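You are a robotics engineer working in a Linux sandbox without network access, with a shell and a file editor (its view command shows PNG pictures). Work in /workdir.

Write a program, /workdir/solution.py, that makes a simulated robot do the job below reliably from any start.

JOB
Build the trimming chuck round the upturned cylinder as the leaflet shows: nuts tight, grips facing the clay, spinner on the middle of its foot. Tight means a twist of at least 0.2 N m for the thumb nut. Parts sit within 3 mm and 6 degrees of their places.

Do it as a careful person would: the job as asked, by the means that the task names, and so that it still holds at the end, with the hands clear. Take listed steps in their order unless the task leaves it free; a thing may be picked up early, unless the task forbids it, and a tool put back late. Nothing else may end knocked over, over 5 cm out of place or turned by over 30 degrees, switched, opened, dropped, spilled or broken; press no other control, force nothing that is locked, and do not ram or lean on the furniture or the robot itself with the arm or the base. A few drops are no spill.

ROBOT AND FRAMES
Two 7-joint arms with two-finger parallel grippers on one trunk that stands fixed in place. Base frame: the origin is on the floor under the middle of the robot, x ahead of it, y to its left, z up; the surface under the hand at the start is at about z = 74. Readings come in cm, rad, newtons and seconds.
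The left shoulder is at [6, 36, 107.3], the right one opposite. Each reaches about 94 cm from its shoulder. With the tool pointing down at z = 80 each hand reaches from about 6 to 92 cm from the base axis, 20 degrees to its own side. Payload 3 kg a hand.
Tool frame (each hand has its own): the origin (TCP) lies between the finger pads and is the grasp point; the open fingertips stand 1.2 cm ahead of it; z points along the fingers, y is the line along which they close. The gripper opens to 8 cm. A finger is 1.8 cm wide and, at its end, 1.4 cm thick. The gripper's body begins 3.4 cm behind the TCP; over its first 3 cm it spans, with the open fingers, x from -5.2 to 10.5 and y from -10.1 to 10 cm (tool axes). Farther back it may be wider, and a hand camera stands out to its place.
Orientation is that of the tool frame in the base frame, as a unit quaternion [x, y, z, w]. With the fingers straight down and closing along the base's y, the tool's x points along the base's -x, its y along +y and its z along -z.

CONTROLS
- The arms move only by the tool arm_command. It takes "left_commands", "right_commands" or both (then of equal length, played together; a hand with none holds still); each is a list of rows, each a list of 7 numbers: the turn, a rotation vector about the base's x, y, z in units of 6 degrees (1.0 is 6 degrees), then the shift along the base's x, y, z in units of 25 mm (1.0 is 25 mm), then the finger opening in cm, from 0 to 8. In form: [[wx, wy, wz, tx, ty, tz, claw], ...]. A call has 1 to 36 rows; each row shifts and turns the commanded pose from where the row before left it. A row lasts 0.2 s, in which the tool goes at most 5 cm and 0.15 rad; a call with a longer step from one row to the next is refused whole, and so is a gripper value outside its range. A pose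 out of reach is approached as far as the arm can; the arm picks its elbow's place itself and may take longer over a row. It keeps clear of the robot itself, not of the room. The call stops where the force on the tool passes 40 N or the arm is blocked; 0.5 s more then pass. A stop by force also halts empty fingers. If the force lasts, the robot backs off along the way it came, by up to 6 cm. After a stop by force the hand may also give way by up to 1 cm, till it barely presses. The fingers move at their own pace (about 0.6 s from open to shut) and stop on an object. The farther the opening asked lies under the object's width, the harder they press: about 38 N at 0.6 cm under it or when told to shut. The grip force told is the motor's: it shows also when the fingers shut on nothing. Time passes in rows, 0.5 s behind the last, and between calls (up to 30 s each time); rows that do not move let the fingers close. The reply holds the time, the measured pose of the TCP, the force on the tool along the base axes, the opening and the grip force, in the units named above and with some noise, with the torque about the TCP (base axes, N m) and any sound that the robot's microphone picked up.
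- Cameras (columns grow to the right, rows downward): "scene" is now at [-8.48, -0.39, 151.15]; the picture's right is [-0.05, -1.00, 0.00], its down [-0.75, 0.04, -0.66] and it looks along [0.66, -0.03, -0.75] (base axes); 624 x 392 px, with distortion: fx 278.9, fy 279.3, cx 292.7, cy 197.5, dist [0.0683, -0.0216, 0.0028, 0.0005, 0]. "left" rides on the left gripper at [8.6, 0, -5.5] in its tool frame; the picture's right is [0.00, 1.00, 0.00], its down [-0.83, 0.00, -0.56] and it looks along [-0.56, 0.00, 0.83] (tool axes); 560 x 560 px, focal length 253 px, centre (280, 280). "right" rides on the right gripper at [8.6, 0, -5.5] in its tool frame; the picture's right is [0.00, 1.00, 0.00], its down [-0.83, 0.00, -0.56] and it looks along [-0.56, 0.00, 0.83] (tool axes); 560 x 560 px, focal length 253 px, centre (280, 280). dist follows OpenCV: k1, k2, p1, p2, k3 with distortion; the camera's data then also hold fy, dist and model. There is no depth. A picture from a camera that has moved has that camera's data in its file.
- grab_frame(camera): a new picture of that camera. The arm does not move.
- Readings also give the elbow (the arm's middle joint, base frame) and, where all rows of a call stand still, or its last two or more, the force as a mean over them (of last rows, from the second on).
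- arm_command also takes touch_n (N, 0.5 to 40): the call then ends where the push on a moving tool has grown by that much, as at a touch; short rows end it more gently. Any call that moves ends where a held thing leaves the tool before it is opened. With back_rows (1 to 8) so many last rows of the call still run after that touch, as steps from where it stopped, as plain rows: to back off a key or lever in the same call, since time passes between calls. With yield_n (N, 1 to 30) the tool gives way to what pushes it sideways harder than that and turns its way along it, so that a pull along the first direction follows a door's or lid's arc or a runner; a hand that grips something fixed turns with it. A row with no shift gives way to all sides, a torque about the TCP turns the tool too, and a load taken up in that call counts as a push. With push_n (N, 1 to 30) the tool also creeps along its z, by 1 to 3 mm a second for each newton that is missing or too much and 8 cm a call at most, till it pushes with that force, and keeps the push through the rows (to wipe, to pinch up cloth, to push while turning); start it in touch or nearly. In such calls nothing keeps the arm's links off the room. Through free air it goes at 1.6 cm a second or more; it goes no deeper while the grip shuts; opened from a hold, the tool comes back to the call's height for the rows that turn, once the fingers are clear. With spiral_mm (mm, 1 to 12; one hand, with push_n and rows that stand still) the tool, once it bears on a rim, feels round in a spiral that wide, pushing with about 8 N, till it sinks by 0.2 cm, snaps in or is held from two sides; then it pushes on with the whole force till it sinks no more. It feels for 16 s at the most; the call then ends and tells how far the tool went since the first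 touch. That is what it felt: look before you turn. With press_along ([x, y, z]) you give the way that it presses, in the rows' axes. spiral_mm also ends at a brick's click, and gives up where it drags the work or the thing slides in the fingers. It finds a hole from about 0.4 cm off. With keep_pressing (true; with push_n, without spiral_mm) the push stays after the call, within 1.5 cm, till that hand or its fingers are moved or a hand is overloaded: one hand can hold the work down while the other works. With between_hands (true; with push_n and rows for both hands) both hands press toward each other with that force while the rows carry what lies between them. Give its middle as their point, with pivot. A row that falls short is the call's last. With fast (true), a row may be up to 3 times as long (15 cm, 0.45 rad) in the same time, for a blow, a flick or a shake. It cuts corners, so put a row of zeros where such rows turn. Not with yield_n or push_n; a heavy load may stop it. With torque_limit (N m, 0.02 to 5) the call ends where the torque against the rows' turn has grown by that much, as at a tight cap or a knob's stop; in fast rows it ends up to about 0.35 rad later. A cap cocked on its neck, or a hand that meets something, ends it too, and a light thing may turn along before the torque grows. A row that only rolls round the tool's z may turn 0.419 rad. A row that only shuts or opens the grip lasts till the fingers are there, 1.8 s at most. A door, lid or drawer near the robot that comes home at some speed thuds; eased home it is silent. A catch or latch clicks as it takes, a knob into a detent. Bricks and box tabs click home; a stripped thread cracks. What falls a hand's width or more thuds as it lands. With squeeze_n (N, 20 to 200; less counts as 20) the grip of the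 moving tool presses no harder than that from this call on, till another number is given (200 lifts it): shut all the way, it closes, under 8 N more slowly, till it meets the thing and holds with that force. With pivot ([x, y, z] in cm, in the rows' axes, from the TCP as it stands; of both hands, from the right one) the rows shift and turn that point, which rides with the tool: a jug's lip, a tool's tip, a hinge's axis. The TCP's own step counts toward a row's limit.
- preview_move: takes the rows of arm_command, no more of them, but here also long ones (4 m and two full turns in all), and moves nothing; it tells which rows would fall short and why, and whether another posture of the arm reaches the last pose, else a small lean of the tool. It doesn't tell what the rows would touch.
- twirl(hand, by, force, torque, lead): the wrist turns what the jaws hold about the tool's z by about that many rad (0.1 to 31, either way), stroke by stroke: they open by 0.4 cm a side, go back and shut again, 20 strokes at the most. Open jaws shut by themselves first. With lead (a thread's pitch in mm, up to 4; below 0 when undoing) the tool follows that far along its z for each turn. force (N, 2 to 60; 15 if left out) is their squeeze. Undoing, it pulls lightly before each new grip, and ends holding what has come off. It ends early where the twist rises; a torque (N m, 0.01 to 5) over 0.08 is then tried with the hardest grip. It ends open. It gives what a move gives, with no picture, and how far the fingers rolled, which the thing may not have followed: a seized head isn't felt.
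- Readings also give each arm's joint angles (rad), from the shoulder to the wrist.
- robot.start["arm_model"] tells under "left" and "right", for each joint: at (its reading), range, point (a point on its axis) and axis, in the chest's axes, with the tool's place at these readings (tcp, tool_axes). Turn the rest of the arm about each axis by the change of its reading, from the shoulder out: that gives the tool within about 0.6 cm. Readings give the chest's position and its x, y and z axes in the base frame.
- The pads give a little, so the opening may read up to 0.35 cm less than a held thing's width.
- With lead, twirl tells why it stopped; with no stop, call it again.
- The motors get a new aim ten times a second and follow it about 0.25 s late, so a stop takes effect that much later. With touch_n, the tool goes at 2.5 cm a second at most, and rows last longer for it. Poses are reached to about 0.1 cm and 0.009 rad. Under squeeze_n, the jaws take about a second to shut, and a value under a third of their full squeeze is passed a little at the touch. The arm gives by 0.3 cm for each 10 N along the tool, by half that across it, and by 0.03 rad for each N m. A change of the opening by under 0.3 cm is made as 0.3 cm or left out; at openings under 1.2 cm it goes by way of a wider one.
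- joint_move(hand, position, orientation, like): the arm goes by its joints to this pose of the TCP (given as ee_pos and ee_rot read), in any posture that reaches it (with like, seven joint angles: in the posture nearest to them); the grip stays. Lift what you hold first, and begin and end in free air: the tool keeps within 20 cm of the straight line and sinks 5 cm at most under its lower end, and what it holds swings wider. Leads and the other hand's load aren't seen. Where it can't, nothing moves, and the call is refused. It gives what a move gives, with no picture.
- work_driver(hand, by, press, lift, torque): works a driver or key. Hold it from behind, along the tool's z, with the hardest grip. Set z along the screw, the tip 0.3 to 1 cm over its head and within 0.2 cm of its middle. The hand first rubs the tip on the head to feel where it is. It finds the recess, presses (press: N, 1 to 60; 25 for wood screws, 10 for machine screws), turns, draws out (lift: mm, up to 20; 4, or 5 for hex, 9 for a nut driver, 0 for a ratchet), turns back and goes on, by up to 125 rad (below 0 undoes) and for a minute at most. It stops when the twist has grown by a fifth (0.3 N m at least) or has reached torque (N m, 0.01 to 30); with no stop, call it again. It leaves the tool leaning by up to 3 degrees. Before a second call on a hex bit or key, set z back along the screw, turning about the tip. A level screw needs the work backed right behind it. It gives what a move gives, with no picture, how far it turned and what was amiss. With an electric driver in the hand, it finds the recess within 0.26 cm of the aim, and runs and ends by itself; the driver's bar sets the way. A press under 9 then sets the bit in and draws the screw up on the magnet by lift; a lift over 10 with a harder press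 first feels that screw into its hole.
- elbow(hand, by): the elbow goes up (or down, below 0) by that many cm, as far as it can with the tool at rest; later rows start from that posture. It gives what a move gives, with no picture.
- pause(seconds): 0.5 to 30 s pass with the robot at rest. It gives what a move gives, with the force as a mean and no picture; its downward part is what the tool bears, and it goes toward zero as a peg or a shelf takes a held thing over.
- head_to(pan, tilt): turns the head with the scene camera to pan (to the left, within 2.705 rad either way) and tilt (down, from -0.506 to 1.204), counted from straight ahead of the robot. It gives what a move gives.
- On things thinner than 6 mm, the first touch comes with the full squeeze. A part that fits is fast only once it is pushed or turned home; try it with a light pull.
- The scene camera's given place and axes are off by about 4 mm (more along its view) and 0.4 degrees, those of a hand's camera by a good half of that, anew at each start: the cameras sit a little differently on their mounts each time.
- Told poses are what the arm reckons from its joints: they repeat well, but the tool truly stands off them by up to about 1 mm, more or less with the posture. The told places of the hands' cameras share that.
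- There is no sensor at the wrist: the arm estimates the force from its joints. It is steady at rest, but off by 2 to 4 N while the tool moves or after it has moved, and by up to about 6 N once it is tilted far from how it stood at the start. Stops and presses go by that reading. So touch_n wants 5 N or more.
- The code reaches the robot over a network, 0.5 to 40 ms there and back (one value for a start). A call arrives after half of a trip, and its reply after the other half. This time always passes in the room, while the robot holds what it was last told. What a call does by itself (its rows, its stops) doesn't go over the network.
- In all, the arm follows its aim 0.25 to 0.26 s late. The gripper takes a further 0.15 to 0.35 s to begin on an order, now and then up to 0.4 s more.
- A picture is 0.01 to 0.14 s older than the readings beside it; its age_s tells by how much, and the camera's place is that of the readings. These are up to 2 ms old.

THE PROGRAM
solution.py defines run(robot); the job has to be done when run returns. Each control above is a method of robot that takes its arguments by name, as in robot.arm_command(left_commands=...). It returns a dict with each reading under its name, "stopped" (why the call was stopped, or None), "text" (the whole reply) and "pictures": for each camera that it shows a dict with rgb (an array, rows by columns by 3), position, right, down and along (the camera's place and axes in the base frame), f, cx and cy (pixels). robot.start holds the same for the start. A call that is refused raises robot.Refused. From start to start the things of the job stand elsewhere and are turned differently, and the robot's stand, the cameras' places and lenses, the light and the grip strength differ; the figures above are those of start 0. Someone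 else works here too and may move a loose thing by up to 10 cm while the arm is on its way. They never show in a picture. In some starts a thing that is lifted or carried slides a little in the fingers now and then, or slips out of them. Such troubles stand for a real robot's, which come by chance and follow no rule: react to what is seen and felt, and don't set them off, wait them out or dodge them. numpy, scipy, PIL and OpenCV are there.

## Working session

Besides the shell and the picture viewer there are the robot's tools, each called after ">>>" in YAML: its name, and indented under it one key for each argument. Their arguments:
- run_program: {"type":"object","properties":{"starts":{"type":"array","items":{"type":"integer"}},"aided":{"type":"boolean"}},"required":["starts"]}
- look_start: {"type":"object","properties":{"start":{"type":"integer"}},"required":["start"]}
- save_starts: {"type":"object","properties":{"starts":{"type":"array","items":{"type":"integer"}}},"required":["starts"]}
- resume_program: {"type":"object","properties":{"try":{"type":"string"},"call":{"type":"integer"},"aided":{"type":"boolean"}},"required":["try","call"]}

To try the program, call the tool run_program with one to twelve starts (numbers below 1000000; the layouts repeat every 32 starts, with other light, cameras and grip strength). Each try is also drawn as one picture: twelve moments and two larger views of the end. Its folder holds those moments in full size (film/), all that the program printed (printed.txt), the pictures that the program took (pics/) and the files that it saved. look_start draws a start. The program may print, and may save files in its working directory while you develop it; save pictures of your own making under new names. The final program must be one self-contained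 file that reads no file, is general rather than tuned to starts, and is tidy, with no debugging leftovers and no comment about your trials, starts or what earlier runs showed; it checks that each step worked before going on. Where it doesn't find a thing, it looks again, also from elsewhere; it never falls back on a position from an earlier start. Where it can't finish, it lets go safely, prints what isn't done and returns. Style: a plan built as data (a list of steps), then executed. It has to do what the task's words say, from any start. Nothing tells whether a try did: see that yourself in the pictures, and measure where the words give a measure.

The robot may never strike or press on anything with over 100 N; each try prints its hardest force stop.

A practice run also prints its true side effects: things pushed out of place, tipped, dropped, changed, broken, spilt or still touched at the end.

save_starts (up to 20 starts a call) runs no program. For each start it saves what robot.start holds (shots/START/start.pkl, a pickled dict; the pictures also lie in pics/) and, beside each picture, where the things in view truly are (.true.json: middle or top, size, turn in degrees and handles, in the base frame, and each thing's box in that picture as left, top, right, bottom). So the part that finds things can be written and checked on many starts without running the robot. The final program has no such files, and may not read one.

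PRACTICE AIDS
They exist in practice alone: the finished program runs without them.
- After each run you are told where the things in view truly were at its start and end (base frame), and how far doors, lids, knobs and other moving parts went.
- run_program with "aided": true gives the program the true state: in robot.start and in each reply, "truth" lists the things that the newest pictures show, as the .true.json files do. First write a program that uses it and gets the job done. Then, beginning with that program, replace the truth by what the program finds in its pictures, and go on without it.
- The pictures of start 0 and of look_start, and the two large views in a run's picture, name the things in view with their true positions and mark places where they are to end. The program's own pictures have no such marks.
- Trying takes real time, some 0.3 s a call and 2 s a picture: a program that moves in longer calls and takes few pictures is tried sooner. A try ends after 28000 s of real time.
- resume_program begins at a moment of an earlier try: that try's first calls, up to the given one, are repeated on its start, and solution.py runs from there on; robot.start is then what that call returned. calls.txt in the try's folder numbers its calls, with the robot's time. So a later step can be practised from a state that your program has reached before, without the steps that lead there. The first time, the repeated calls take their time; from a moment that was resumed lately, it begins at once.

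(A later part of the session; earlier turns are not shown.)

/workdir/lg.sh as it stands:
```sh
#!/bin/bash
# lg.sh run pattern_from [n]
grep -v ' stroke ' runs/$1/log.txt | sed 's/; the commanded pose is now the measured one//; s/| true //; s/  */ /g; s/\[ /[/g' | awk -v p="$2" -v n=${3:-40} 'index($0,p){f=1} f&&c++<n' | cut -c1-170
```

>>> run_program:
  starts: [48,59,33,35,36,39,41,44,45,46,47,43]

```text
start 48: the program ran to its end; ended at 1539 s after 828 calls; force stops 0; side effects: none; picture: runs/028_start48/film.png
truly, at the start (base frame, cm): chuck plate middle [78.2, 3.2, 76.6], turned -93.0 degrees; chuck slider middle [78.3, 20.4, 75.8], turned -68.0 degrees; chuck rod middle [86.0, 36.0, 77.9], turned -90.0 degrees; rubber grip middle [90.4, -24.1, 75.8], turned -52.0 degrees; chuck slider middle [76.0, 29.5, 75.8], turned 0.0 degrees; chuck rod middle [86.0, 29.5, 77.9], turned -90.0 degrees; rubber grip middle [55.7, -20.6, 75.0], turned -98.0 degrees; chuck slider middle [56.4, 20.2, 74.9], turned 134.0 degrees; chuck rod middle [86.0, 23.0, 77.9], turned -90.0 degrees; rubber grip middle [70.0, -20.5, 75.9], turned -25.0 degrees; rim cushion middle [76.3, -43.3, 74.5], turned 63.0 degrees; leather-hard cylinder middle [82.9, -14.9, 79.1], turned 167.0 degrees; trimming spinner middle [76.9, -27.6, 75.6], turned -90.0 degrees; thumb nut middle [59.2, 40.1, 74.7], turned -32.0 degrees; thumb nut middle [75.8, 48.3, 74.7], turned -128.0 degrees; thumb nut middle [67.5, 19.4, 75.6], turned 8.0 degrees
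truly, at the end (base frame, cm): chuck plate middle [75.0, 4.9, 76.6], turned -73.0 degrees; chuck slider middle [73.3, -2.3, 77.1], turned -103.0 degrees; rubber grip middle [73.9, 0.4, 81.8], turned -103.0 degrees; chuck rod middle [71.1, 8.6, 79.2], turned -133.0 degrees; rubber grip middle [79.6, 6.2, 81.8], turned 16.0 degrees; chuck slider middle [69.7, 10.0, 77.1], turned 136.0 degrees; chuck rod middle [73.8, -0.3, 79.2], turned -103.0 degrees; rubber grip middle [71.6, 8.2, 81.8], turned 137.0 degrees; rim cushion middle [75.0, 4.9, 76.7], turned 151.0 degrees; leather-hard cylinder middle [75.2, 5.0, 81.4], turned 171.0 degrees; trimming spinner middle [75.2, 5.0, 86.4], turned -84.0 degrees; thumb nut middle [72.8, -4.2, 78.7], turned -141.0 degrees; thumb nut middle [68.2, 11.4, 78.7], turned 27.0 degrees; trimming board middle [76.3, -22.6, 74.4], turned -90.0 degrees
mount a slider: the left arm did not get there: stopped in row 5 (left hand): the held thing left the tool; the commanded pose is now the measured one
t 1539 calls 828 pics 128 real 2616 cpu 96 elbow -38.91

start 59: the program ran to its end; ended at 1823 s after 976 calls; force stops 0; side effects: none; picture: runs/028_start59/film.png
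truly, at the start (base frame, cm): chuck plate middle [71.0, 13.3, 76.6], turned -98.0 degrees; chuck slider middle [57.1, 39.8, 75.7], turned -36.0 degrees; chuck rod middle [81.0, 46.0, 77.9], turned -90.0 degrees; rubber grip middle [56.0, -6.9, 75.4], turned 52.0 degrees; chuck slider middle [71.0, 39.5, 75.8], turned 0.0 degrees; chuck rod middle [81.0, 39.5, 77.9], turned -90.0 degrees; rubber grip middle [73.5, -31.9, 75.0], turned 89.0 degrees; chuck slider middle [45.2, 48.6, 74.9], turned 111.0 degrees; chuck rod middle [81.0, 33.0, 77.9], turned -90.0 degrees; rubber grip middle [56.3, -17.1, 75.6], turned -4.0 degrees; rim cushion middle [77.0, -6.0, 75.4], turned -154.0 degrees; leather-hard cylinder middle [90.8, -20.3, 76.7], turned 96.0 degrees; trimming spinner middle [71.0, -18.0, 75.6], turned -95.0 degrees; thumb nut middle [70.9, 32.7, 75.6], turned -62.0 degrees; thumb nut middle [85.3, 38.2, 75.2], turned -18.0 degrees; thumb nut middle [92.2, 39.4, 74.7], turned -32.0 degrees
truly, at the end (base frame, cm): chuck plate middle [71.0, 13.4, 76.6], turned -98.0 degrees; chuck slider middle [66.5, 7.5, 77.1], turned -128.0 degrees; chuck rod middle [69.0, 18.4, 79.2], turned -68.0 degrees; rubber grip middle [75.7, 12.7, 81.8], turned -8.0 degrees; chuck slider middle [78.3, 12.4, 77.1], turned -8.0 degrees; chuck rod middle [76.3, 12.7, 79.2], turned -98.0 degrees; rubber grip middle [68.2, 9.7, 81.8], turned -128.0 degrees; chuck slider middle [68.2, 20.2, 77.1], turned 113.0 degrees; chuck rod middle [67.8, 9.1, 79.2], turned -128.0 degrees; rubber grip middle [69.3, 17.7, 81.8], turned 112.0 degrees; rim cushion middle [71.0, 13.3, 76.7], turned -88.0 degrees; leather-hard cylinder middle [71.1, 13.4, 81.4], turned -95.0 degrees; trimming spinner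 middle [71.1, 13.5, 86.4], turned -118.0 degrees; thumb nut middle [67.5, 22.1, 78.7], turned -76.0 degrees; thumb nut middle [65.3, 5.9, 78.7], turned -28.0 degrees; trimming board middle [71.0, -13.0, 74.4], turned -95.0 degrees
mount a nut: the left arm did not get there: stopped in row 6 (left hand): the held thing left the tool; the commanded pose is now the measured one
mount a nut: the nut is not where it was
mount a nut: the nut is not where it was
mount a nut: the nut cannot be taken
mount a nut: the nut cannot be taken
mount a rod: the rod is not where it was
mount a rod: the rod is not where it was
mount a rod: the rod is not where it was
mount a rod: the rod is not where it was
mount a rod: the rod is not where it was
mount a rod: the rod is not where it was
t 1823 calls 976 pics 159 real 2886 cpu 202 elbow -37.02

start 33: the program ran to its end; ended at 1690 s after 880 calls; force stops 0; side effects: none; picture: runs/028_start33/film.png
truly, at the start (base frame, cm): chuck plate middle [70.3, 4.0, 76.6], turned -88.0 degrees; chuck slider middle [91.3, 38.4, 74.9], turned 44.0 degrees; chuck rod middle [81.0, 36.0, 77.9], turned -90.0 degrees; rubber grip middle [70.9, -35.2, 75.5], turned 125.0 degrees; chuck slider middle [71.0, 29.5, 75.8], turned 0.0 degrees; chuck rod middle [81.0, 29.5, 77.9], turned -90.0 degrees; rubber grip middle [77.5, -11.9, 75.5], turned -167.0 degrees; chuck slider middle [65.4, 23.8, 75.8], turned -13.0 degrees; chuck rod middle [81.0, 23.0, 77.9], turned -90.0 degrees; rubber grip middle [75.5, -35.4, 75.5], turned 90.0 degrees; rim cushion middle [55.6, -39.7, 74.5], turned -23.0 degrees; leather-hard cylinder middle [62.6, -27.5, 79.1], turned 84.0 degrees; trimming spinner middle [71.5, -28.5, 75.6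], turned -90.0 degrees; thumb nut middle [68.5, 44.4, 74.7], turned -175.0 degrees; thumb nut middle [79.3, 43.5, 74.7], turned -75.0 degrees; thumb nut middle [51.6, 29.4, 74.7], turned -136.0 degrees
truly, at the end (base frame, cm): chuck plate middle [70.2, 4.1, 76.6], turned -89.0 degrees; chuck slider middle [66.7, -2.3, 77.1], turned -119.0 degrees; chuck rod middle [75.6, 4.2, 79.2], turned -89.0 degrees; rubber grip middle [74.9, 4.2, 81.8], turned 1.0 degrees; chuck slider middle [77.6, 4.3, 77.1], turned 1.0 degrees; chuck rod middle [67.7, -0.6, 79.2], turned -119.0 degrees; rubber grip middle [68.1, 0.0, 81.8], turned -119.0 degrees; chuck slider middle [66.4, 10.4, 77.1], turned 121.0 degrees; chuck rod middle [67.4, 8.7, 79.2], turned -59.0 degrees; rubber grip middle [67.8, 8.1, 81.8], turned 121.0 degrees; rim cushion middle [70.3, 4.1, 76.7], turned -23.0 degrees; leather-hard cylinder middle [70.3, 4.1, 81.4], turned 86.0 degrees; trimming spinner middle [70.3, 4.2, 86.4], turned -59.0 degrees; thumb nut middle [65.7, -4.1, 78.7], turned 129.0 degrees; thumb nut middle [65.4, 12.2, 78.7], turned -63.0 degrees; trimming board middle [71.0, -23.5, 74.4], turned -90.0 degrees
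mount a cylinder: the cylinder is not where it was
mount a grip: the grip does not go in
mount a grip: the right arm did not get there: stopped in row 12 (right hand): the held thing left the tool; the commanded pose is now the measured one
mount a grip: the left arm did not get there: stopped in row 14 (left hand): the held thing left the tool; the commanded pose is now the measured one
t 1690 calls 880 pics 137 real 2836 cpu 165 elbow -45.7

start 35: the program ran to its end; ended at 1600 s after 891 calls; force stops 0; side effects: none; picture: runs/028_start35/film.png
truly, at the start (base frame, cm): chuck plate middle [68.1, 19.9, 76.6], turned -86.0 degrees; chuck slider middle [37.4, 51.7, 74.9], turned -83.0 degrees; chuck rod middle [76.0, 51.0, 77.9], turned -90.0 degrees; rubber grip middle [65.3, -1.3, 75.9], turned 91.0 degrees; chuck slider middle [66.0, 44.5, 75.8], turned 0.0 degrees; chuck rod middle [76.0, 44.5, 77.9], turned -90.0 degrees; rubber grip middle [72.8, -18.6, 75.9], turned -56.0 degrees; chuck slider middle [49.6, 41.9, 74.9], turned 107.0 degrees; chuck rod middle [76.0, 38.0, 77.9], turned -90.0 degrees; rubber grip middle [47.9, -22.1, 75.0], turned 102.0 degrees; rim cushion middle [71.5, 1.6, 75.4], turned -88.0 degrees; leather-hard cylinder middle [74.8, -11.9, 79.1], turned 91.0 degrees; trimming spinner middle [66.5, -13.5, 75.6], turned -90.0 degrees; thumb nut middle [72.4, 42.5, 75.6], turned -114.0 degrees; thumb nut middle [47.1, 26.8, 74.7], turned -120.0 degrees; thumb nut middle [68.3, 61.2, 74.7], turned -144.0 degrees
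truly, at the end (base frame, cm): chuck plate middle [68.3, 20.0, 76.6], turned -86.0 degrees; chuck slider middle [64.2, 26.0, 77.1], turned 123.0 degrees; chuck rod middle [65.3, 24.4, 79.2], turned -57.0 degrees; rubber grip middle [66.3, 15.8, 81.8], turned -117.0 degrees; chuck slider middle [65.1, 13.4, 77.1], turned -117.0 degrees; chuck rod middle [66.0, 15.2, 79.2], turned -117.0 degrees; rubber grip middle [65.7, 23.8, 81.8], turned 123.0 degrees; rim cushion middle [68.3, 19.9, 76.7], turned 22.0 degrees; leather-hard cylinder middle [68.3, 19.9, 81.4], turned 120.0 degrees; trimming spinner middle [68.6, 19.9, 86.4], turned 5.0 degrees; thumb nut middle [64.1, 11.5, 78.7], turned 97.0 degrees; thumb nut middle [63.1, 27.8, 78.7], turned -59.0 degrees; trimming board middle [66.0, -8.5, 74.4], turned -90.0 degrees; slider board middle [66.0, 44.5, 75.3], turned -90.0 degrees
t 1600 calls 891 pics 109 real 2722 cpu 121 elbow -36.91

start 36: the program ran to its end; ended at 1466 s after 796 calls; force stops 0; side effects: none; picture: runs/028_start36/film.png
truly, at the start (base frame, cm): chuck plate middle [65.5, 13.0, 76.6], turned -90.0 degrees; chuck slider middle [46.1, 47.4, 74.9], turned 36.0 degrees; chuck rod middle [76.0, 46.0, 77.9], turned -90.0 degrees; rubber grip middle [40.9, -21.0, 75.0], turned -36.0 degrees; chuck slider middle [66.0, 39.5, 75.8], turned 0.0 degrees; chuck rod middle [76.0, 39.5, 77.9], turned -90.0 degrees; rubber grip middle [58.9, -2.0, 75.6], turned -63.0 degrees; chuck slider middle [65.8, 46.0, 75.8], turned -47.0 degrees; chuck rod middle [76.0, 33.0, 77.9], turned -90.0 degrees; rubber grip middle [66.4, -32.2, 75.0], turned 136.0 degrees; rim cushion middle [56.9, -13.2, 75.4], turned -88.0 degrees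; leather-hard cylinder middle [86.7, -18.2, 76.7], turned 92.0 degrees; trimming spinner middle [66.5, -18.5, 75.6], turned -90.0 degrees; thumb nut middle [88.5, 45.1, 74.7], turned -18.0 degrees; thumb nut middle [44.3, 40.5, 74.7], turned -177.0 degrees; thumb nut middle [61.8, 57.3, 74.7], turned -168.0 degrees
truly, at the end (base frame, cm): chuck plate middle [65.5, 13.1, 76.6], turned -90.0 degrees; chuck slider middle [72.9, 13.1, 77.1], turned 0.0 degrees; chuck rod middle [62.8, 8.4, 79.2], turned -120.0 degrees; chuck slider middle [61.8, 19.4, 77.1], turned 120.0 degrees; chuck rod middle [71.0, 13.2, 79.2], turned -90.0 degrees; rubber grip middle [63.2, 9.0, 81.8], turned -120.0 degrees; chuck slider middle [61.8, 6.6, 77.1], turned -120.0 degrees; chuck rod middle [62.8, 17.7, 79.2], turned -60.0 degrees; rubber grip middle [63.2, 17.1, 81.8], turned 120.0 degrees; rim cushion middle [65.5, 13.1, 76.7], turned -88.0 degrees; leather-hard cylinder middle [65.6, 13.1, 81.4], turned 19.0 degrees; trimming spinner middle [65.6, 13.1, 86.4], turned -84.0 degrees; thumb nut middle [60.8, 4.9, 78.7], turned -52.0 degrees; thumb nut middle [74.9, 13.1, 78.7], turned 141.0 degrees; thumb nut middle [60.8, 21.2, 78.7], turned -136.0 degrees; trimming board middle [66.0, -13.5, 74.4], turned -90.0 degrees
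mount a slider: the left arm did not get there: stopped in row 8 (left hand): the held thing left the tool; the commanded pose is now the measured one
t 1466 calls 796 pics 119 real 2470 cpu 106 elbow -37.5

start 39: the program ran to its end; ended at 1609 s after 837 calls; force stops 0; side effects: none; picture: runs/028_start39/film.png
truly, at the start (base frame, cm): chuck plate middle [72.3, 4.1, 76.6], turned -94.0 degrees; chuck slider middle [53.2, 18.3, 74.9], turned 25.0 degrees; chuck rod middle [81.0, 36.0, 77.9], turned -90.0 degrees; rubber grip middle [79.8, -33.3, 75.9], turned -84.0 degrees; chuck slider middle [71.0, 29.5, 75.8], turned 0.0 degrees; chuck rod middle [81.0, 29.5, 77.9], turned -90.0 degrees; rubber grip middle [72.9, -11.1, 75.0], turned 2.0 degrees; chuck slider middle [72.1, 44.5, 74.9], turned 148.0 degrees; chuck rod middle [81.0, 23.0, 77.9], turned -90.0 degrees; rubber grip middle [79.5, -10.8, 75.2], turned -1.0 degrees; rim cushion middle [64.5, -16.5, 75.4], turned 158.0 degrees; leather-hard cylinder middle [53.2, -35.5, 78.2], turned -148.0 degrees; trimming spinner middle [71.5, -28.5, 75.6], turned -90.0 degrees; thumb nut middle [64.0, 21.7, 75.6], turned -109.0 degrees; thumb nut middle [92.6, 42.3, 74.7], turned 99.0 degrees; thumb nut middle [54.8, 43.2, 74.7], turned 68.0 degrees
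truly, at the end (base frame, cm): chuck plate middle [70.4, 6.6, 76.6], turned -88.0 degrees; chuck slider middle [66.9, 0.1, 77.1], turned -118.0 degrees; chuck rod middle [75.8, 6.8, 79.2], turned -88.0 degrees; rubber grip middle [75.1, 6.8, 81.8], turned 2.0 degrees; chuck slider middle [77.8, 6.9, 77.1], turned 2.0 degrees; chuck rod middle [67.8, 1.9, 79.2], turned -118.0 degrees; rubber grip middle [67.9, 10.5, 81.8], turned 122.0 degrees; chuck slider middle [66.5, 12.8, 77.1], turned 122.0 degrees; chuck rod middle [67.5, 11.1, 79.2], turned -58.0 degrees; rubber grip middle [68.1, 2.5, 81.8], turned -118.0 degrees; rim cushion middle [70.4, 6.6, 76.7], turned 158.0 degrees; leather-hard cylinder middle [70.4, 6.7, 81.4], turned -141.0 degrees; trimming spinner middle [70.5, 6.7, 86.4], turned -72.0 degrees; thumb nut middle [66.0, -1.7, 78.7], turned 90.0 degrees; thumb nut middle [65.4, 14.6, 78.7], turned 5.0 degrees; trimming board middle [71.0, -23.4, 74.4], turned -90.0 degrees
mount a slider: the slider is not where it was
t 1609 calls 837 pics 128 real 2743 cpu 138 elbow -38.19

start 41: the program ran to its end; ended at 1637 s after 852 calls; force stops 0; side effects: none; picture: runs/028_start41/film.png
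truly, at the start (base frame, cm): chuck plate middle [71.7, 17.7, 76.6], turned -96.0 degrees; chuck slider middle [46.8, 50.4, 74.9], turned 6.0 degrees; chuck rod middle [79.7, 50.4, 77.9], turned -91.0 degrees; rubber grip middle [86.6, -14.8, 75.2], turned 113.0 degrees; chuck slider middle [69.6, 44.1, 75.8], turned -1.0 degrees; chuck rod middle [79.6, 43.9, 77.9], turned -91.0 degrees; rubber grip middle [77.7, -13.6, 75.9], turned 112.0 degrees; chuck slider middle [85.4, 45.3, 75.4], turned 148.0 degrees; chuck rod middle [79.5, 37.4, 77.9], turned -91.0 degrees; rubber grip middle [79.1, -2.5, 75.9], turned -49.0 degrees; rim cushion middle [57.5, -19.5, 75.3], turned -133.0 degrees; leather-hard cylinder middle [54.7, -5.5, 78.7], turned -27.0 degrees; trimming spinner middle [71.5, -13.5, 75.6], turned -90.0 degrees; thumb nut middle [75.3, 58.8, 74.7], turned -10.0 degrees; thumb nut middle [51.4, 42.7, 74.7], turned -159.0 degrees; thumb nut middle [59.2, 46.6, 75.6], turned 145.0 degrees
truly, at the end (base frame, cm): chuck plate middle [71.7, 17.7, 76.6], turned -96.0 degrees; chuck slider middle [68.7, 24.4, 77.1], turned 114.0 degrees; chuck rod middle [68.5, 13.4, 79.2], turned -126.0 degrees; rubber grip middle [68.9, 13.9, 81.8], turned -126.0 degrees; chuck slider middle [79.1, 16.9, 77.1], turned -7.0 degrees; rubber grip middle [69.8, 22.0, 81.8], turned 114.0 degrees; chuck slider middle [67.3, 11.8, 77.1], turned -127.0 degrees; chuck rod middle [69.5, 22.6, 79.2], turned -66.0 degrees; rim cushion middle [71.7, 17.7, 76.7], turned -19.0 degrees; leather-hard cylinder middle [71.7, 17.8, 81.4], turned -30.0 degrees; trimming spinner middle [71.7, 17.8, 86.4], turned -37.0 degrees; thumb nut middle [67.9, 26.3, 78.7], turned -30.0 degrees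; thumb nut middle [66.1, 10.2, 78.7], turned 90.0 degrees; trimming board middle [71.0, -8.5, 74.4], turned -90.0 degrees
t 1637 calls 852 pics 120 real 2707 cpu 160 elbow -36.61

start 44: the program ran to its end; ended at 1504 s after 822 calls; force stops 0; side effects: none; picture: runs/028_start44/film.png
truly, at the start (base frame, cm): chuck plate middle [67.9, 11.2, 76.6], turned -94.0 degrees; chuck slider middle [84.8, 48.4, 74.9], turned 89.0 degrees; chuck rod middle [76.0, 46.0, 77.9], turned -90.0 degrees; rubber grip middle [52.1, 14.6, 75.0], turned -91.0 degrees; chuck slider middle [66.0, 39.5, 75.8], turned 0.0 degrees; chuck rod middle [76.0, 39.5, 77.9], turned -90.0 degrees; rubber grip middle [62.1, -14.1, 75.9], turned -92.0 degrees; chuck slider middle [76.2, 58.3, 74.9], turned -167.0 degrees; chuck rod middle [76.0, 33.0, 77.9], turned -90.0 degrees; rubber grip middle [65.9, -6.4, 75.9], turned -43.0 degrees; rim cushion middle [62.6, -26.2, 75.0], turned -81.0 degrees; leather-hard cylinder middle [74.5, -30.4, 76.7], turned -176.0 degrees; trimming spinner middle [66.5, -18.5, 75.6], turned -90.0 degrees; thumb nut middle [59.2, 26.9, 74.7], turned 32.0 degrees; thumb nut middle [70.0, 31.1, 75.6], turned 82.0 degrees; thumb nut middle [60.7, 55.7, 74.7], turned 47.0 degrees
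truly, at the end (base frame, cm): chuck plate middle [67.9, 11.2, 76.6], turned -95.0 degrees; chuck slider middle [63.8, 5.1, 77.1], turned -125.0 degrees; chuck rod middle [64.9, 6.8, 79.2], turned -125.0 degrees; rubber grip middle [72.7, 10.8, 81.8], turned -5.0 degrees; chuck slider middle [75.3, 10.6, 77.1], turned -5.0 degrees; chuck rod middle [73.4, 10.7, 79.2], turned -95.0 degrees; rubber grip middle [65.3, 7.3, 81.8], turned -125.0 degrees; chuck slider middle [64.8, 17.8, 77.1], turned 115.0 degrees; chuck rod middle [65.6, 16.0, 79.2], turned -65.0 degrees; rubber grip middle [65.9, 15.4, 81.8], turned 115.0 degrees; rim cushion middle [68.0, 11.2, 76.7], turned -133.0 degrees; leather-hard cylinder middle [68.0, 11.2, 81.4], turned 60.0 degrees; trimming spinner middle [68.0, 11.2, 86.4], turned -93.0 degrees; thumb nut middle [63.9, 19.7, 78.7], turned 74.0 degrees; thumb nut middle [62.6, 3.4, 78.7], turned 49.0 degrees; trimming board middle [66.0, -13.5, 74.4], turned -90.0 degrees
mount a nut: the left arm did not get there: stopped in row 5 (left hand): the held thing left the tool; the commanded pose is now the measured one
t 1504 calls 822 pics 115 real 2521 cpu 89 elbow -46.1

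start 45: the program ran to its end; ended at 1942 s after 1012 calls; force stops 0; side effects: none; picture: runs/028_start45/film.png
truly, at the start (base frame, cm): chuck plate middle [66.0, 13.4, 76.6], turned -97.0 degrees; chuck slider middle [48.8, 44.8, 74.9], turned -97.0 degrees; chuck rod middle [76.0, 46.0, 77.9], turned -90.0 degrees; rubber grip middle [88.6, -12.6, 75.0], turned 105.0 degrees; chuck slider middle [66.0, 39.5, 75.8], turned 0.0 degrees; chuck rod middle [76.0, 39.5, 77.9], turned -90.0 degrees; rubber grip middle [58.1, -21.5, 75.9], turned -123.0 degrees; chuck slider middle [71.5, 54.8, 74.9], turned -117.0 degrees; chuck rod middle [76.0, 33.0, 77.9], turned -90.0 degrees; rubber grip middle [71.5, -31.5, 75.0], turned 121.0 degrees; rim cushion middle [70.2, -6.4, 75.4], turned -52.0 degrees; leather-hard cylinder middle [39.6, -10.2, 78.2], turned -75.0 degrees; trimming spinner middle [66.5, -18.5, 75.6], turned -90.0 degrees; thumb nut middle [58.9, 37.7, 75.6], turned -28.0 degrees; thumb nut middle [61.3, 55.7, 74.7], turned -136.0 degrees; thumb nut middle [52.9, 29.7, 75.6], turned -161.0 degrees
truly, at the end (base frame, cm): chuck plate middle [65.9, 13.4, 76.6], turned -98.0 degrees; chuck slider middle [61.3, 7.6, 77.1], turned -128.0 degrees; chuck rod middle [62.6, 9.2, 79.2], turned -128.0 degrees; rubber grip middle [88.4, -15.6, 75.0], turned 90.0 degrees; chuck slider middle [73.3, 12.4, 77.1], turned -8.0 degrees; chuck rod middle [63.9, 18.4, 79.2], turned -68.0 degrees; rubber grip middle [70.7, 12.8, 81.8], turned -8.0 degrees; chuck slider middle [63.2, 20.2, 77.1], turned 112.0 degrees; chuck rod middle [71.4, 12.7, 79.2], turned -98.0 degrees; rubber grip middle [64.2, 17.7, 81.8], turned 112.0 degrees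; rim cushion middle [65.9, 13.4, 76.7], turned -53.0 degrees; leather-hard cylinder middle [65.9, 13.4, 81.4], turned -78.0 degrees; trimming spinner middle [66.5, -18.5, 75.6], turned -90.0 degrees; thumb nut middle [60.2, 6.0, 78.7], turned -106.0 degrees; thumb nut middle [62.4, 22.1, 78.7], turned 133.0 degrees; trimming board middle [66.0, -13.5, 74.4], turned -90.0 degrees
mount a cushion: the left arm did not get there: stopped in row 10 (left hand): the held thing left the tool; the commanded pose is now the measured one
mount a grip: the right arm did not get there: stopped in row 16 (right hand): the held thing left the tool; the commanded pose is now the measured one
mount a grip: the fingers did not close on the grip as they should
mount a grip: the fingers did not close on the grip as they should
mount a grip: the fingers did not close on the grip as they should
mount a grip: the fingers did not close on the grip as they should
mount a grip: the fingers did not close on the grip as they should
mount a grip: the fingers did not close on the grip as they should
mount a grip: the fingers did not close on the grip as they should
mount a grip: the fingers did not close on the grip as they should
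mount a grip: the fingers did not close on the grip as they should
mount a grip: the fingers did not close on the grip as they should
mount a grip: no clear way for the right arm
mount a grip: no clear way for the right arm
mount a grip: no clear way for the right arm
mount a grip: the fingers did not close on the grip as they should
mount a grip: no clear way for the right arm
mount a grip: the fingers did not close on the grip as they should
mount a grip: no clear way for the right arm
mount a grip: no clear way for the right arm
mount a grip: no clear way for the right arm
mount a grip: the fingers did not close on the grip as they should
mount a grip: the fingers did not close on the grip as they should
mount a grip: the fingers did not close on the grip as they should
mount a grip: the fingers did not close on the grip as they should
Stopped: too many attempts.  Not done: mount a grip, mount a spinner
t 1942 calls 1012 pics 148 real 3034 cpu 179 elbow -39.01

start 46: the program ran to its end; ended at 1421 s after 728 calls; force stops 0; side effects: none; picture: runs/028_start46/film.png
truly, at the start (base frame, cm): chuck plate middle [70.5, 13.0, 76.6], turned -90.0 degrees; chuck slider middle [74.6, 51.6, 75.4], turned 134.0 degrees; chuck rod middle [81.3, 45.3, 77.9], turned -89.0 degrees; rubber grip middle [64.7, -1.8, 75.7], turned -144.0 degrees; chuck slider middle [71.4, 38.7, 75.8], turned 1.0 degrees; chuck rod middle [81.4, 38.8, 77.9], turned -89.0 degrees; rubber grip middle [61.9, -15.5, 75.9], turned -84.0 degrees; chuck slider middle [54.6, 19.9, 74.9], turned 112.0 degrees; chuck rod middle [81.4, 32.3, 77.9], turned -89.0 degrees; rubber grip middle [80.0, -29.1, 75.0], turned -22.0 degrees; rim cushion middle [55.5, -15.5, 75.1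], turned -171.0 degrees; leather-hard cylinder middle [82.8, -19.6, 79.1], turned -89.0 degrees; trimming spinner middle [70.5, -18.5, 75.6], turned -94.0 degrees; thumb nut middle [54.1, 49.2, 74.7], turned 1.0 degrees; thumb nut middle [93.8, 40.1, 74.7], turned 127.0 degrees; thumb nut middle [58.9, 43.1, 75.6], turned -128.0 degrees
truly, at the end (base frame, cm): chuck plate middle [70.6, 13.0, 76.6], turned -91.0 degrees; chuck slider middle [66.8, 6.7, 77.1], turned -122.0 degrees; chuck rod middle [76.1, 12.8, 79.2], turned -91.0 degrees; rubber grip middle [68.4, 17.1, 81.8], turned 119.0 degrees; chuck slider middle [78.1, 12.8, 77.1], turned -1.0 degrees; chuck rod middle [67.8, 8.4, 79.2], turned -122.0 degrees; rubber grip middle [75.4, 12.8, 81.8], turned -1.0 degrees; chuck slider middle [67.1, 19.4, 77.1], turned 119.0 degrees; chuck rod middle [68.1, 17.7, 79.2], turned -61.0 degrees; rubber grip middle [68.2, 9.0, 81.8], turned -122.0 degrees; rim cushion middle [70.7, 13.0, 76.7], turned 101.0 degrees; leather-hard cylinder middle [70.6, 13.0, 81.4], turned -64.0 degrees; trimming spinner middle [70.6, 13.1, 86.4], turned -108.0 degrees; thumb nut middle [66.1, 21.2, 78.7], turned -106.0 degrees; thumb nut middle [65.7, 5.0, 78.7], turned 121.0 degrees; thumb nut middle [80.0, 12.7, 78.7], turned -154.0 degrees
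t 1421 calls 728 pics 114 real 2385 cpu 115 elbow -38.6

start 47: the program ran to its end; ended at 1530 s after 799 calls; force stops 0; side effects: none; picture: runs/028_start47/film.png
truly, at the start (base frame, cm): chuck plate middle [73.0, 1.3, 76.6], turned -92.0 degrees; chuck slider middle [93.5, 39.5, 74.9], turned -103.0 degrees; chuck rod middle [81.0, 36.0, 77.9], turned -90.0 degrees; rubber grip middle [53.2, -34.5, 75.0], turned -149.0 degrees; chuck slider middle [71.0, 29.5, 75.8], turned 0.0 degrees; chuck rod middle [81.0, 29.5, 77.9], turned -90.0 degrees; rubber grip middle [89.3, -23.5, 75.0], turned 147.0 degrees; chuck slider middle [72.4, 45.2, 74.9], turned 20.0 degrees; chuck rod middle [81.0, 23.0, 77.9], turned -90.0 degrees; rubber grip middle [77.1, -25.5, 75.9], turned 41.0 degrees; rim cushion middle [45.5, -25.0, 74.5], turned -70.0 degrees; leather-hard cylinder middle [76.7, -41.2, 76.7], turned -175.0 degrees; trimming spinner middle [71.5, -28.5, 75.6], turned -90.0 degrees; thumb nut middle [51.5, 30.9, 74.7], turned -97.0 degrees; thumb nut middle [58.0, 48.5, 74.7], turned 10.0 degrees; thumb nut middle [67.5, 38.4, 75.6], turned 91.0 degrees
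truly, at the end (base frame, cm): chuck plate middle [70.2, 3.1, 76.6], turned -78.0 degrees; chuck slider middle [67.9, -4.0, 77.1], turned -108.0 degrees; chuck rod middle [75.6, 4.2, 79.2], turned -78.0 degrees; rubber grip middle [67.0, 6.5, 81.8], turned 132.0 degrees; chuck slider middle [77.5, 4.6, 77.1], turned 12.0 degrees; chuck rod middle [68.5, -2.1, 79.2], turned -108.0 degrees; rubber grip middle [68.8, -1.4, 81.8], turned -108.0 degrees; chuck slider middle [65.3, 8.5, 77.1], turned 132.0 degrees; chuck rod middle [66.6, 7.0, 79.2], turned -138.0 degrees; rubber grip middle [74.9, 4.1, 81.8], turned 12.0 degrees; rim cushion middle [70.3, 3.0, 76.7], turned -58.0 degrees; leather-hard cylinder middle [70.2, 3.2, 81.4], turned 159.0 degrees; trimming spinner middle [70.2, 3.1, 86.4], turned -81.0 degrees; thumb nut middle [79.4, 5.0, 78.7], turned -72.0 degrees; thumb nut middle [67.3, -5.9, 78.7], turned -14.0 degrees; thumb nut middle [63.9, 10.1, 78.7], turned 84.0 degrees
mount a nut: the left arm did not get there: stopped in row 6 (left hand): the held thing left the tool; the commanded pose is now the measured one
mount a grip: the right arm did not get there: stopped in row 4 (right hand): the held thing left the tool; the commanded pose is now the measured one
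t 1530 calls 799 pics 132 real 2569 cpu 128 elbow -50.4

start 43: the program ran to its end; ended at 1458 s after 752 calls; force stops 0; side effects: none; picture: runs/028_start43/film.png
truly, at the start (base frame, cm): chuck plate middle [70.2, 20.5, 76.6], turned -89.0 degrees; chuck slider middle [67.6, 57.0, 75.5], turned 71.0 degrees; rubber grip middle [78.2, 1.5, 75.9], turned -146.0 degrees; chuck slider middle [71.0, 44.5, 75.8], turned 0.0 degrees; chuck rod middle [81.0, 44.5, 77.9], turned -90.0 degrees; rubber grip middle [60.3, -15.3, 75.9], turned 1.0 degrees; chuck slider middle [72.1, 36.2, 75.8], turned 162.0 degrees; chuck rod middle [81.0, 38.0, 77.9], turned -90.0 degrees; rubber grip middle [52.3, -1.6, 75.0], turned 103.0 degrees; rim cushion middle [81.7, -8.3, 75.4], turned -161.0 degrees; leather-hard cylinder middle [80.3, -17.4, 79.1], turned -91.0 degrees; trimming spinner middle [71.5, -13.5, 75.6], turned -90.0 degrees; thumb nut middle [51.5, 30.6, 74.7], turned 83.0 degrees; thumb nut middle [62.8, 47.3, 75.6], turned 5.0 degrees; thumb nut middle [50.6, 57.3, 74.7], turned 170.0 degrees; trimming board middle [71.0, -8.5, 74.4], turned -90.0 degrees
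truly, at the end (base frame, cm): chuck plate middle [70.2, 20.5, 76.6], turned -90.0 degrees; chuck slider middle [66.5, 14.1, 77.1], turned -120.0 degrees; chuck rod middle [67.5, 15.8, 79.2], turned -118.0 degrees; rubber grip middle [67.8, 24.5, 81.8], turned 120.0 degrees; chuck slider middle [77.6, 20.6, 77.1], turned 1.0 degrees; rubber grip middle [67.9, 16.4, 81.8], turned -118.0 degrees; chuck slider middle [66.5, 26.8, 77.1], turned 120.0 degrees; chuck rod middle [75.7, 20.5, 79.2], turned -90.0 degrees; rubber grip middle [75.0, 20.6, 81.8], turned 0.0 degrees; rim cushion middle [70.3, 20.5, 76.7], turned -175.0 degrees; leather-hard cylinder middle [70.2, 20.5, 81.4], turned -46.0 degrees; trimming spinner middle [70.4, 20.4, 86.4], turned -80.0 degrees; thumb nut middle [79.6, 20.6, 78.7], turned 27.0 degrees; thumb nut middle [65.6, 12.3, 78.7], turned -20.0 degrees; thumb nut middle [65.4, 28.6, 78.7], turned 148.0 degrees; trimming board middle [71.0, -8.5, 74.4], turned -90.0 degrees
mount a cushion: the cushion is not where it was
t 1458 calls 752 pics 112 real 2416 cpu 131 elbow -36.91
```

```bash
cd /workdir; ./lg.sh 028_start45 'mount a grip -120' 75
```

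```text
[1430s c756 p112] ===== mount a grip -120 
[1436s c759 p113] follow grip 1.06 0.11 1.67 | at [88.56 -12.7 74.98] yaw 106 tilt 0
[1436s c759 p113] drag right 8.0 32.0 [-0.98 0.17 0. ] [-2.25 -3.9 0. ] 
[1446s c762 p113] pressed -0.01 [-1.8 -1.8 0.9] 
[1451s c763 p113] dragged [-1.92 -3.95 0.29] [3.5 0.2 9.2] 
[1454s c766 p114] follow grip 1.21 1.9 4.87 | at [87.66 -15.22 74.98] yaw 101 tilt 0
[1454s c766 p114] move grip right False 15.4 lean 40 False open 6.2 
[1462s c768 p115] follow grip 0.74 0.26 1.43 | at [87.75 -15.05 74.8 ] yaw 102 tilt 1
[1462s c768 p115] move grip right False 15.5 lean 40 False open 6.2 
[1465s c770 p116] follow grip 0.71 0.18 1.32 | at [87.74 -15.06 74.98] yaw 102 tilt 0
[1475s c777 p116] gripped 2.99 [-0.4 -0.7 0.7] 
[1475s c777 p116] !!! mount a grip: the fingers did not close on the grip as they should 
[1486s c782 p117] follow grip 0.86 0.13 0.24 | at [87.72 -15.2 74.98] yaw 101 tilt 0
[1486s c782 p117] move grip right False 16.9 lean 40 False open 6.2 
[1494s c784 p118] follow grip 0.68 0.09 0.07 | at [87.79 -15.15 74.95] yaw 101 tilt 0
[1505s c791 p118] gripped 3.01 [-1.2 -1. 0.8] 
[1505s c791 p118] !!! mount a grip: the fingers did not close on the grip as they should 
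[1516s c796 p119] follow grip 0.87 0.34 0.64 | at [88.09 -15.32 74.98] yaw 101 tilt 0
[1516s c796 p119] move grip right False 18.6 lean 40 False open 6.2 
[1524s c798 p120] follow grip 0.59 0.22 0.46 | at [88.24 -15.24 74.83] yaw 101 tilt 0
[1535s c805 p120] gripped 3.03 [-0.3 -0.5 0.8] 
[1535s c805 p120] !!! mount a grip: the fingers did not close on the grip as they should 
[1546s c810 p121] follow grip 0.86 0.22 0.44 | at [88.11 -15.34 74.98] yaw 101 tilt 0
[1546s c810 p121] move grip right False 20.1 lean 40 False open 6.2 
[1555s c812 p122] follow grip 0.61 0.1 0.37 | at [88.2 -15.29 74.94] yaw 101 tilt 0
[1565s c819 p122] gripped 2.99 [1.1 -1.5 1.6] 
[1565s c819 p122] !!! mount a grip: the fingers did not close on the grip as they should 
[1577s c824 p123] follow grip 0.88 0.09 0.9 | at [88.2 -15.38 74.98] yaw 100 tilt 0
[1577s c824 p123] move grip right False 21.6 lean 40 False open 6.2 
[1585s c826 p124] follow grip 0.66 0.1 0.15 | at [88.28 -15.34 74.94] yaw 100 tilt 0
[1595s c833 p124] gripped 3.03 [-1.4 -0.2 0.4] 
[1595s c833 p124] !!! mount a grip: the fingers did not close on the grip as they should 
[1607s c838 p125] follow grip 0.86 0.1 0.5 | at [88.25 -15.42 74.98] yaw 100 tilt 0
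[1607s c838 p125] move grip right False 23.3 lean 40 False open 6.2 
[1615s c840 p126] follow grip 0.67 0.1 0.05 | at [88.33 -15.38 74.94] yaw 100 tilt 0
[1625s c847 p126] gripped 3.03 [-1. -1.5 0.2] 
[1625s c847 p126] !!! mount a grip: the fingers did not close on the grip as they should 
[1636s c852 p127] follow grip 0.85 0.26 0.43 | at [88.07 -15.37 74.98] yaw 100 tilt 0
[1636s c852 p127] move grip right False 24.4 lean 40 False open 6.2 
[1644s c854 p128] follow grip 0.63 0.09 0.17 | at [88.15 -15.33 74.95] yaw 100 tilt 0
[1654s c861 p128] gripped 2.99 [-1.5 -1.1 2.7] 
[1654s c861 p128] !!! mount a grip: the fingers did not close on the grip as they should 
[1666s c866 p129] follow grip 0.98 0.2 2.05 | at [88.33 -15.38 74.98] yaw 98 tilt 0
[1666s c866 p129] move grip right False 25.9 lean 40 False open 6.2 
[1674s c868 p130] follow grip 0.57 0.23 0.66 | at [88.49 -15.33 74.82] yaw 98 tilt 1
[1685s c875 p130] gripped 3.04 [0.4 -1. 1.1] 
[1685s c875 p130] !!! mount a grip: the fingers did not close on the grip as they should 
[1695s c880 p131] follow grip 1.06 0.16 0.74 | at [88.47 -15.37 74.98] yaw 97 tilt 0
[1695s c880 p131] move grip right False 27.4 lean 40 False open 6.2 
[1704s c882 p132] follow grip 0.78 0.07 0.14 | at [88.53 -15.34 74.95] yaw 97 tilt 0
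[1713s c889 p132] gripped 2.99 [-1.2 -0.8 0.6] 
[1713s c889 p132] !!! mount a grip: the fingers did not close on the grip as they should 
[1724s c894 p133] follow grip 1.06 0.32 0.45 | at [88.21 -15.31 74.98] yaw 97 tilt 0
[1724s c894 p133] move grip right False 28.8 lean 40 False open 6.2 
[1731s c896 p134] follow grip 0.64 0.11 0.34 | at [88.31 -15.28 74.95] yaw 96 tilt 0
[1741s c903 p134] gripped 3.03 [-0.4 0.1 1. ] 
[1741s c903 p134] !!! mount a grip: the fingers did not close on the grip as they should 
[1745s c906 p134] !!! mount a grip: no clear way for the right arm 
[1749s c908 p134] !!! mount a grip: no clear way for the right arm 
[1752s c910 p134] !!! mount a grip: no clear way for the right arm 
[1761s c913 p135] follow grip 1.23 0.11 0.05 | at [88.31 -15.38 74.98] yaw 96 tilt 0
[1761s c913 p135] move grip right False 30.3 lean 40 False open 6.2 
[1771s c916 p136] follow grip 0.74 0.28 1.25 | at [88.39 -15.22 74.77] yaw 97 tilt 1
[1771s c916 p136] move grip right False 30.4 lean 40 False open 6.2 
[1773s c918 p137] follow grip 0.71 0.21 1.19 | at [88.39 -15.23 74.98] yaw 97 tilt 0
[1783s c925 p137] gripped 2.99 [-1.8 -0.8 1. ] 
[1783s c925 p137] !!! mount a grip: the fingers did not close on the grip as they should 
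[1787s c928 p137] !!! mount a grip: no clear way for the right arm 
[1793s c932 p138] follow grip 1.13 0.13 0.91 | at [88.36 -15.36 74.98] yaw 96 tilt 0
[1793s c932 p138] move grip right False 31.6 lean 40 False open 6.2 
[1798s c934 p139] follow grip 0.82 0.02 0.09 | at [88.36 -15.34 74.98] yaw 96 tilt 0
[1809s c941 p139] gripped 2.99 [0.7 0.6 2.6] 
[1809s c941 p139] !!! mount a grip: the fingers did not close on the grip as they should 
[1813s c944 p139] !!! mount a grip: no clear way for the right arm 
[1816s c946 p139] !!! mount a grip: no clear way for the right arm 
```

```bash
cd /workdir; ./lg.sh 028_start35 'mount a spinner' 20; grep -h 'home spinner' runs/02[358]_*/log.txt | cut -c1-120;  grep -h ' elbow \[' runs/028_*/log.txt | wc -l;  grep -h ' elbow \[' runs/028_start43/log.txt | head
```

```text
[1557s c864 p104] ===== mount a spinner 0 
[1562s c866 p105] follow spinner 0.85 0.22 1.34 | at [66.59 -13.55 75.58] yaw 3 tilt 0
[1562s c866 p105] move spinner left True 1.9 lean 0 0 open 5.54 
[1564s c867 p105] elbow [30. -30.3 128.7] [30. -30.3 128.7] 
[1571s c870 p106] follow spinner 0.88 0.24 3.11 | at [66.53 -13.32 75.58] yaw -1 tilt 0
[1581s c877 p106] gripped 3.57 [0.7 2. 2. ] 
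[1581s c878 p107] record 1.13 0.08 [-0.26 0.01 0.2 ] [0.07 1.1 -0.01] | at [66.52 -13.32 75.58] yaw -1 tilt 0
[1586s c881 p108] load [1.13 1.14 1.12] [0. 0. 0.] [-0. -0. 0.] | at [68.36 20.03 89.3 ] yaw 94 tilt 0
[1586s c881 p108] plate 0.81 0.1 0.16 
[1586s c881 p108] cylinder [0.03 -0.01 0.01] | at [68.35 19.94 81.38] yaw 18 tilt 0
[1592s c885 p108] touch 0.11 [1.3 2.7 7.1] [0.03 -0.02] 
[1597s c890 p109] plate 0.8 0.02 0.02 
[1597s c890 p109] cylinder [0.03 -0.01 0. ] | at [68.36 19.95 81.37] yaw 15 tilt 0
[1597s c890 p109] home spinner 0.67 [0.17 -0.02 -0.02] [-0.48 -0.18 -0.83] | at [68.53 19.93 86.26] yaw 93 tilt 1
[1600s c891 p109] !!! t 1600 calls 891 pics 109 real 2722 cpu 121 elbow -36.91 
[1374s c750 p116] home spinner 0.96 [ 0.05  0.05 -0.03] [-1.34  0.91 -0.42] | at [71.44  1.58 86.3 ] yaw -2 tilt 2
[1515s c809 p119] home spinner 0.92 [ 0.03  0.05 -0.03] [-1.47  0.98 -0.54] | at [67.95 -3.75 86.45] yaw -2 tilt 2
[1451s c761 p129] home spinner 0.94 [ 0.05  0.13 -0.03] [-1.34  0.86 -0.66] | at [63.77  3.17 86.24] yaw -2 tilt 2
[1436s c786 p114] home spinner 0.8 [-0.1  -0.04 -0.03] [-0.94  0.89 -0.53] | at [72.35  9.68 86.22] yaw 17 tilt 1
[1544s c846 p126] home spinner 0.95 [ 0.06  0.11 -0.01] [-1.4   0.72  0.45] | at [66.57  2.47 86.35] yaw 4 tilt 2
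[1519s c825 p123] home spinner 0.88 [-0.   -0.01 -0.03] [-1.21  0.76  0.75] | at [70.96  9.16 86.32] yaw -33 tilt 1
[1400s c756 p116] home spinner 0.8 [ 0.08  0.05 -0.02] [-0.58  0.27 -1.07] | at [70.59  3.67 86.41] yaw 1 tilt 1
[1322s c687 p112] home spinner 0.88 [-0.01 -0.   -0.03] [-1.19  0.68  0.24] | at [64.93  1.94 86.32] yaw -25 tilt 1
[1360s c713 p117] home spinner 0.92 [-0.01 -0.06 -0.04] [-1.44  0.93  0.  ] | at [63.92  7.37 86.33] yaw -3 tilt 2
[1362s c728 p118] home spinner 0.96 [ 0.08  0.05 -0.02] [-1.36  0.61 -0.97] | at [68.4   0.96 86.34] yaw -1 tilt 1
[1340s c697 p115] home spinner 0.81 [ 0.13  0.09 -0.02] [-1.1   0.8  -0.62] | at [63.31 14.51 86.3 ] yaw -2 tilt 1
[1456s c807 p119] home spinner 0.88 [-0.03 -0.25 -0.06] [-1.26  0.44  1.17] | at [70.73 -3.7  86.27] yaw 5 tilt 1
[1459s c809 p120] home spinner 0.91 [-0.05 -0.25 -0.06] [-1.25  0.11  0.97] | at [70.71 -3.67 86.25] yaw 5 tilt 1
[1491s c835 p126] home spinner 0.91 [ 0.   -0.09 -0.03] [-1.64 -0.1   0.5 ] | at [70.8  -3.54 86.31] yaw 4 tilt 1
[1462s c804 p128] home spinner 0.88 [ 0.02 -0.   -0.03] [-1.04  0.6   0.58] | at [65.42 10.07 86.44] yaw -1 tilt 1
[1446s c775 p121] home spinner 0.91 [ 0.06  0.06 -0.02] [-1.23  0.9  -0.21] | at [65.64  8.19 86.38] yaw -1 tilt 1
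[1686s c879 p137] home spinner 0.64 [-0.01  0.11 -0.04] [-0.12  0.24  1.49] | at [70.14  4.22 86.26] yaw 33 tilt 0
[1597s c890 p109] home spinner 0.67 [ 0.17 -0.02 -0.02] [-0.48 -0.18 -0.83] | at [68.53 19.93 86.26] yaw 93 tilt 1
[1462s c794 p119] home spinner 0.86 [ 0.03 -0.04 -0.02] [-1.27  0.39 -0.79] | at [65.76 12.98 86.32] yaw -1 tilt 1
[1605s c836 p128] home spinner 0.79 [ 0.12  0.04 -0.02] [-0.13  0.21  1.11] | at [70.46  6.66 86.27] yaw 18 tilt 0
[1633s c851 p120] home spinner 0.91 [ 0.07  0.01 -0.05] [-0.04  1.47  1.27] | at [71.71 17.77 86.36] yaw 55 tilt 1
[1455s c751 p112] home spinner 0.81 [0.09 0.   0.01] [-0.78 -0.35  1.75] | at [70.23 20.38 86.31] yaw 2 tilt 1
[1500s c820 p115] home spinner 0.78 [0.   0.01 0.  ] [0.08 0.12 0.26] | at [68.08 11.15 86.43] yaw -5 tilt 0
[1416s c726 p114] home spinner 0.65 [ 0.03  0.08 -0.03] [-0.26 -0.3   0.26] | at [70.59 13.09 86.31] yaw -16 tilt 0
[1525s c797 p132] home spinner 0.93 [-0.06 -0.07 -0.05] [-1.68  0.05  3.04] | at [70.23  2.85 86.16] yaw 15 tilt 2
[1535s c827 p128] home spinner 0.88 [ 0.06  0.11 -0.04] [-1.44  0.47  0.31] | at [75.17  5.03 86.32] yaw 2 tilt 1
[1818s c974 p159] home spinner 0.62 [-0.05  0.06 -0.04] [-0.36  0.23 -0.06] | at [70.99 13.41 86.37] yaw -23 tilt 0
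42
[44s c30 p12] elbow [ 34.32 -22.09 115.81] [ 31.8  -19.11 118.2 ] 
[1063s c501 p62] elbow [ 21.92 -21.58 132.02] [ 21.92 -21.58 132.02] 
[1282s c646 p92] elbow [ 24.29 -25.72 132.33] [ 24.29 -25.72 132.33] 
[1421s c726 p107] elbow [ 32.29 -30.01 125.71] [ 32.29 -30.01 125.71] 
```

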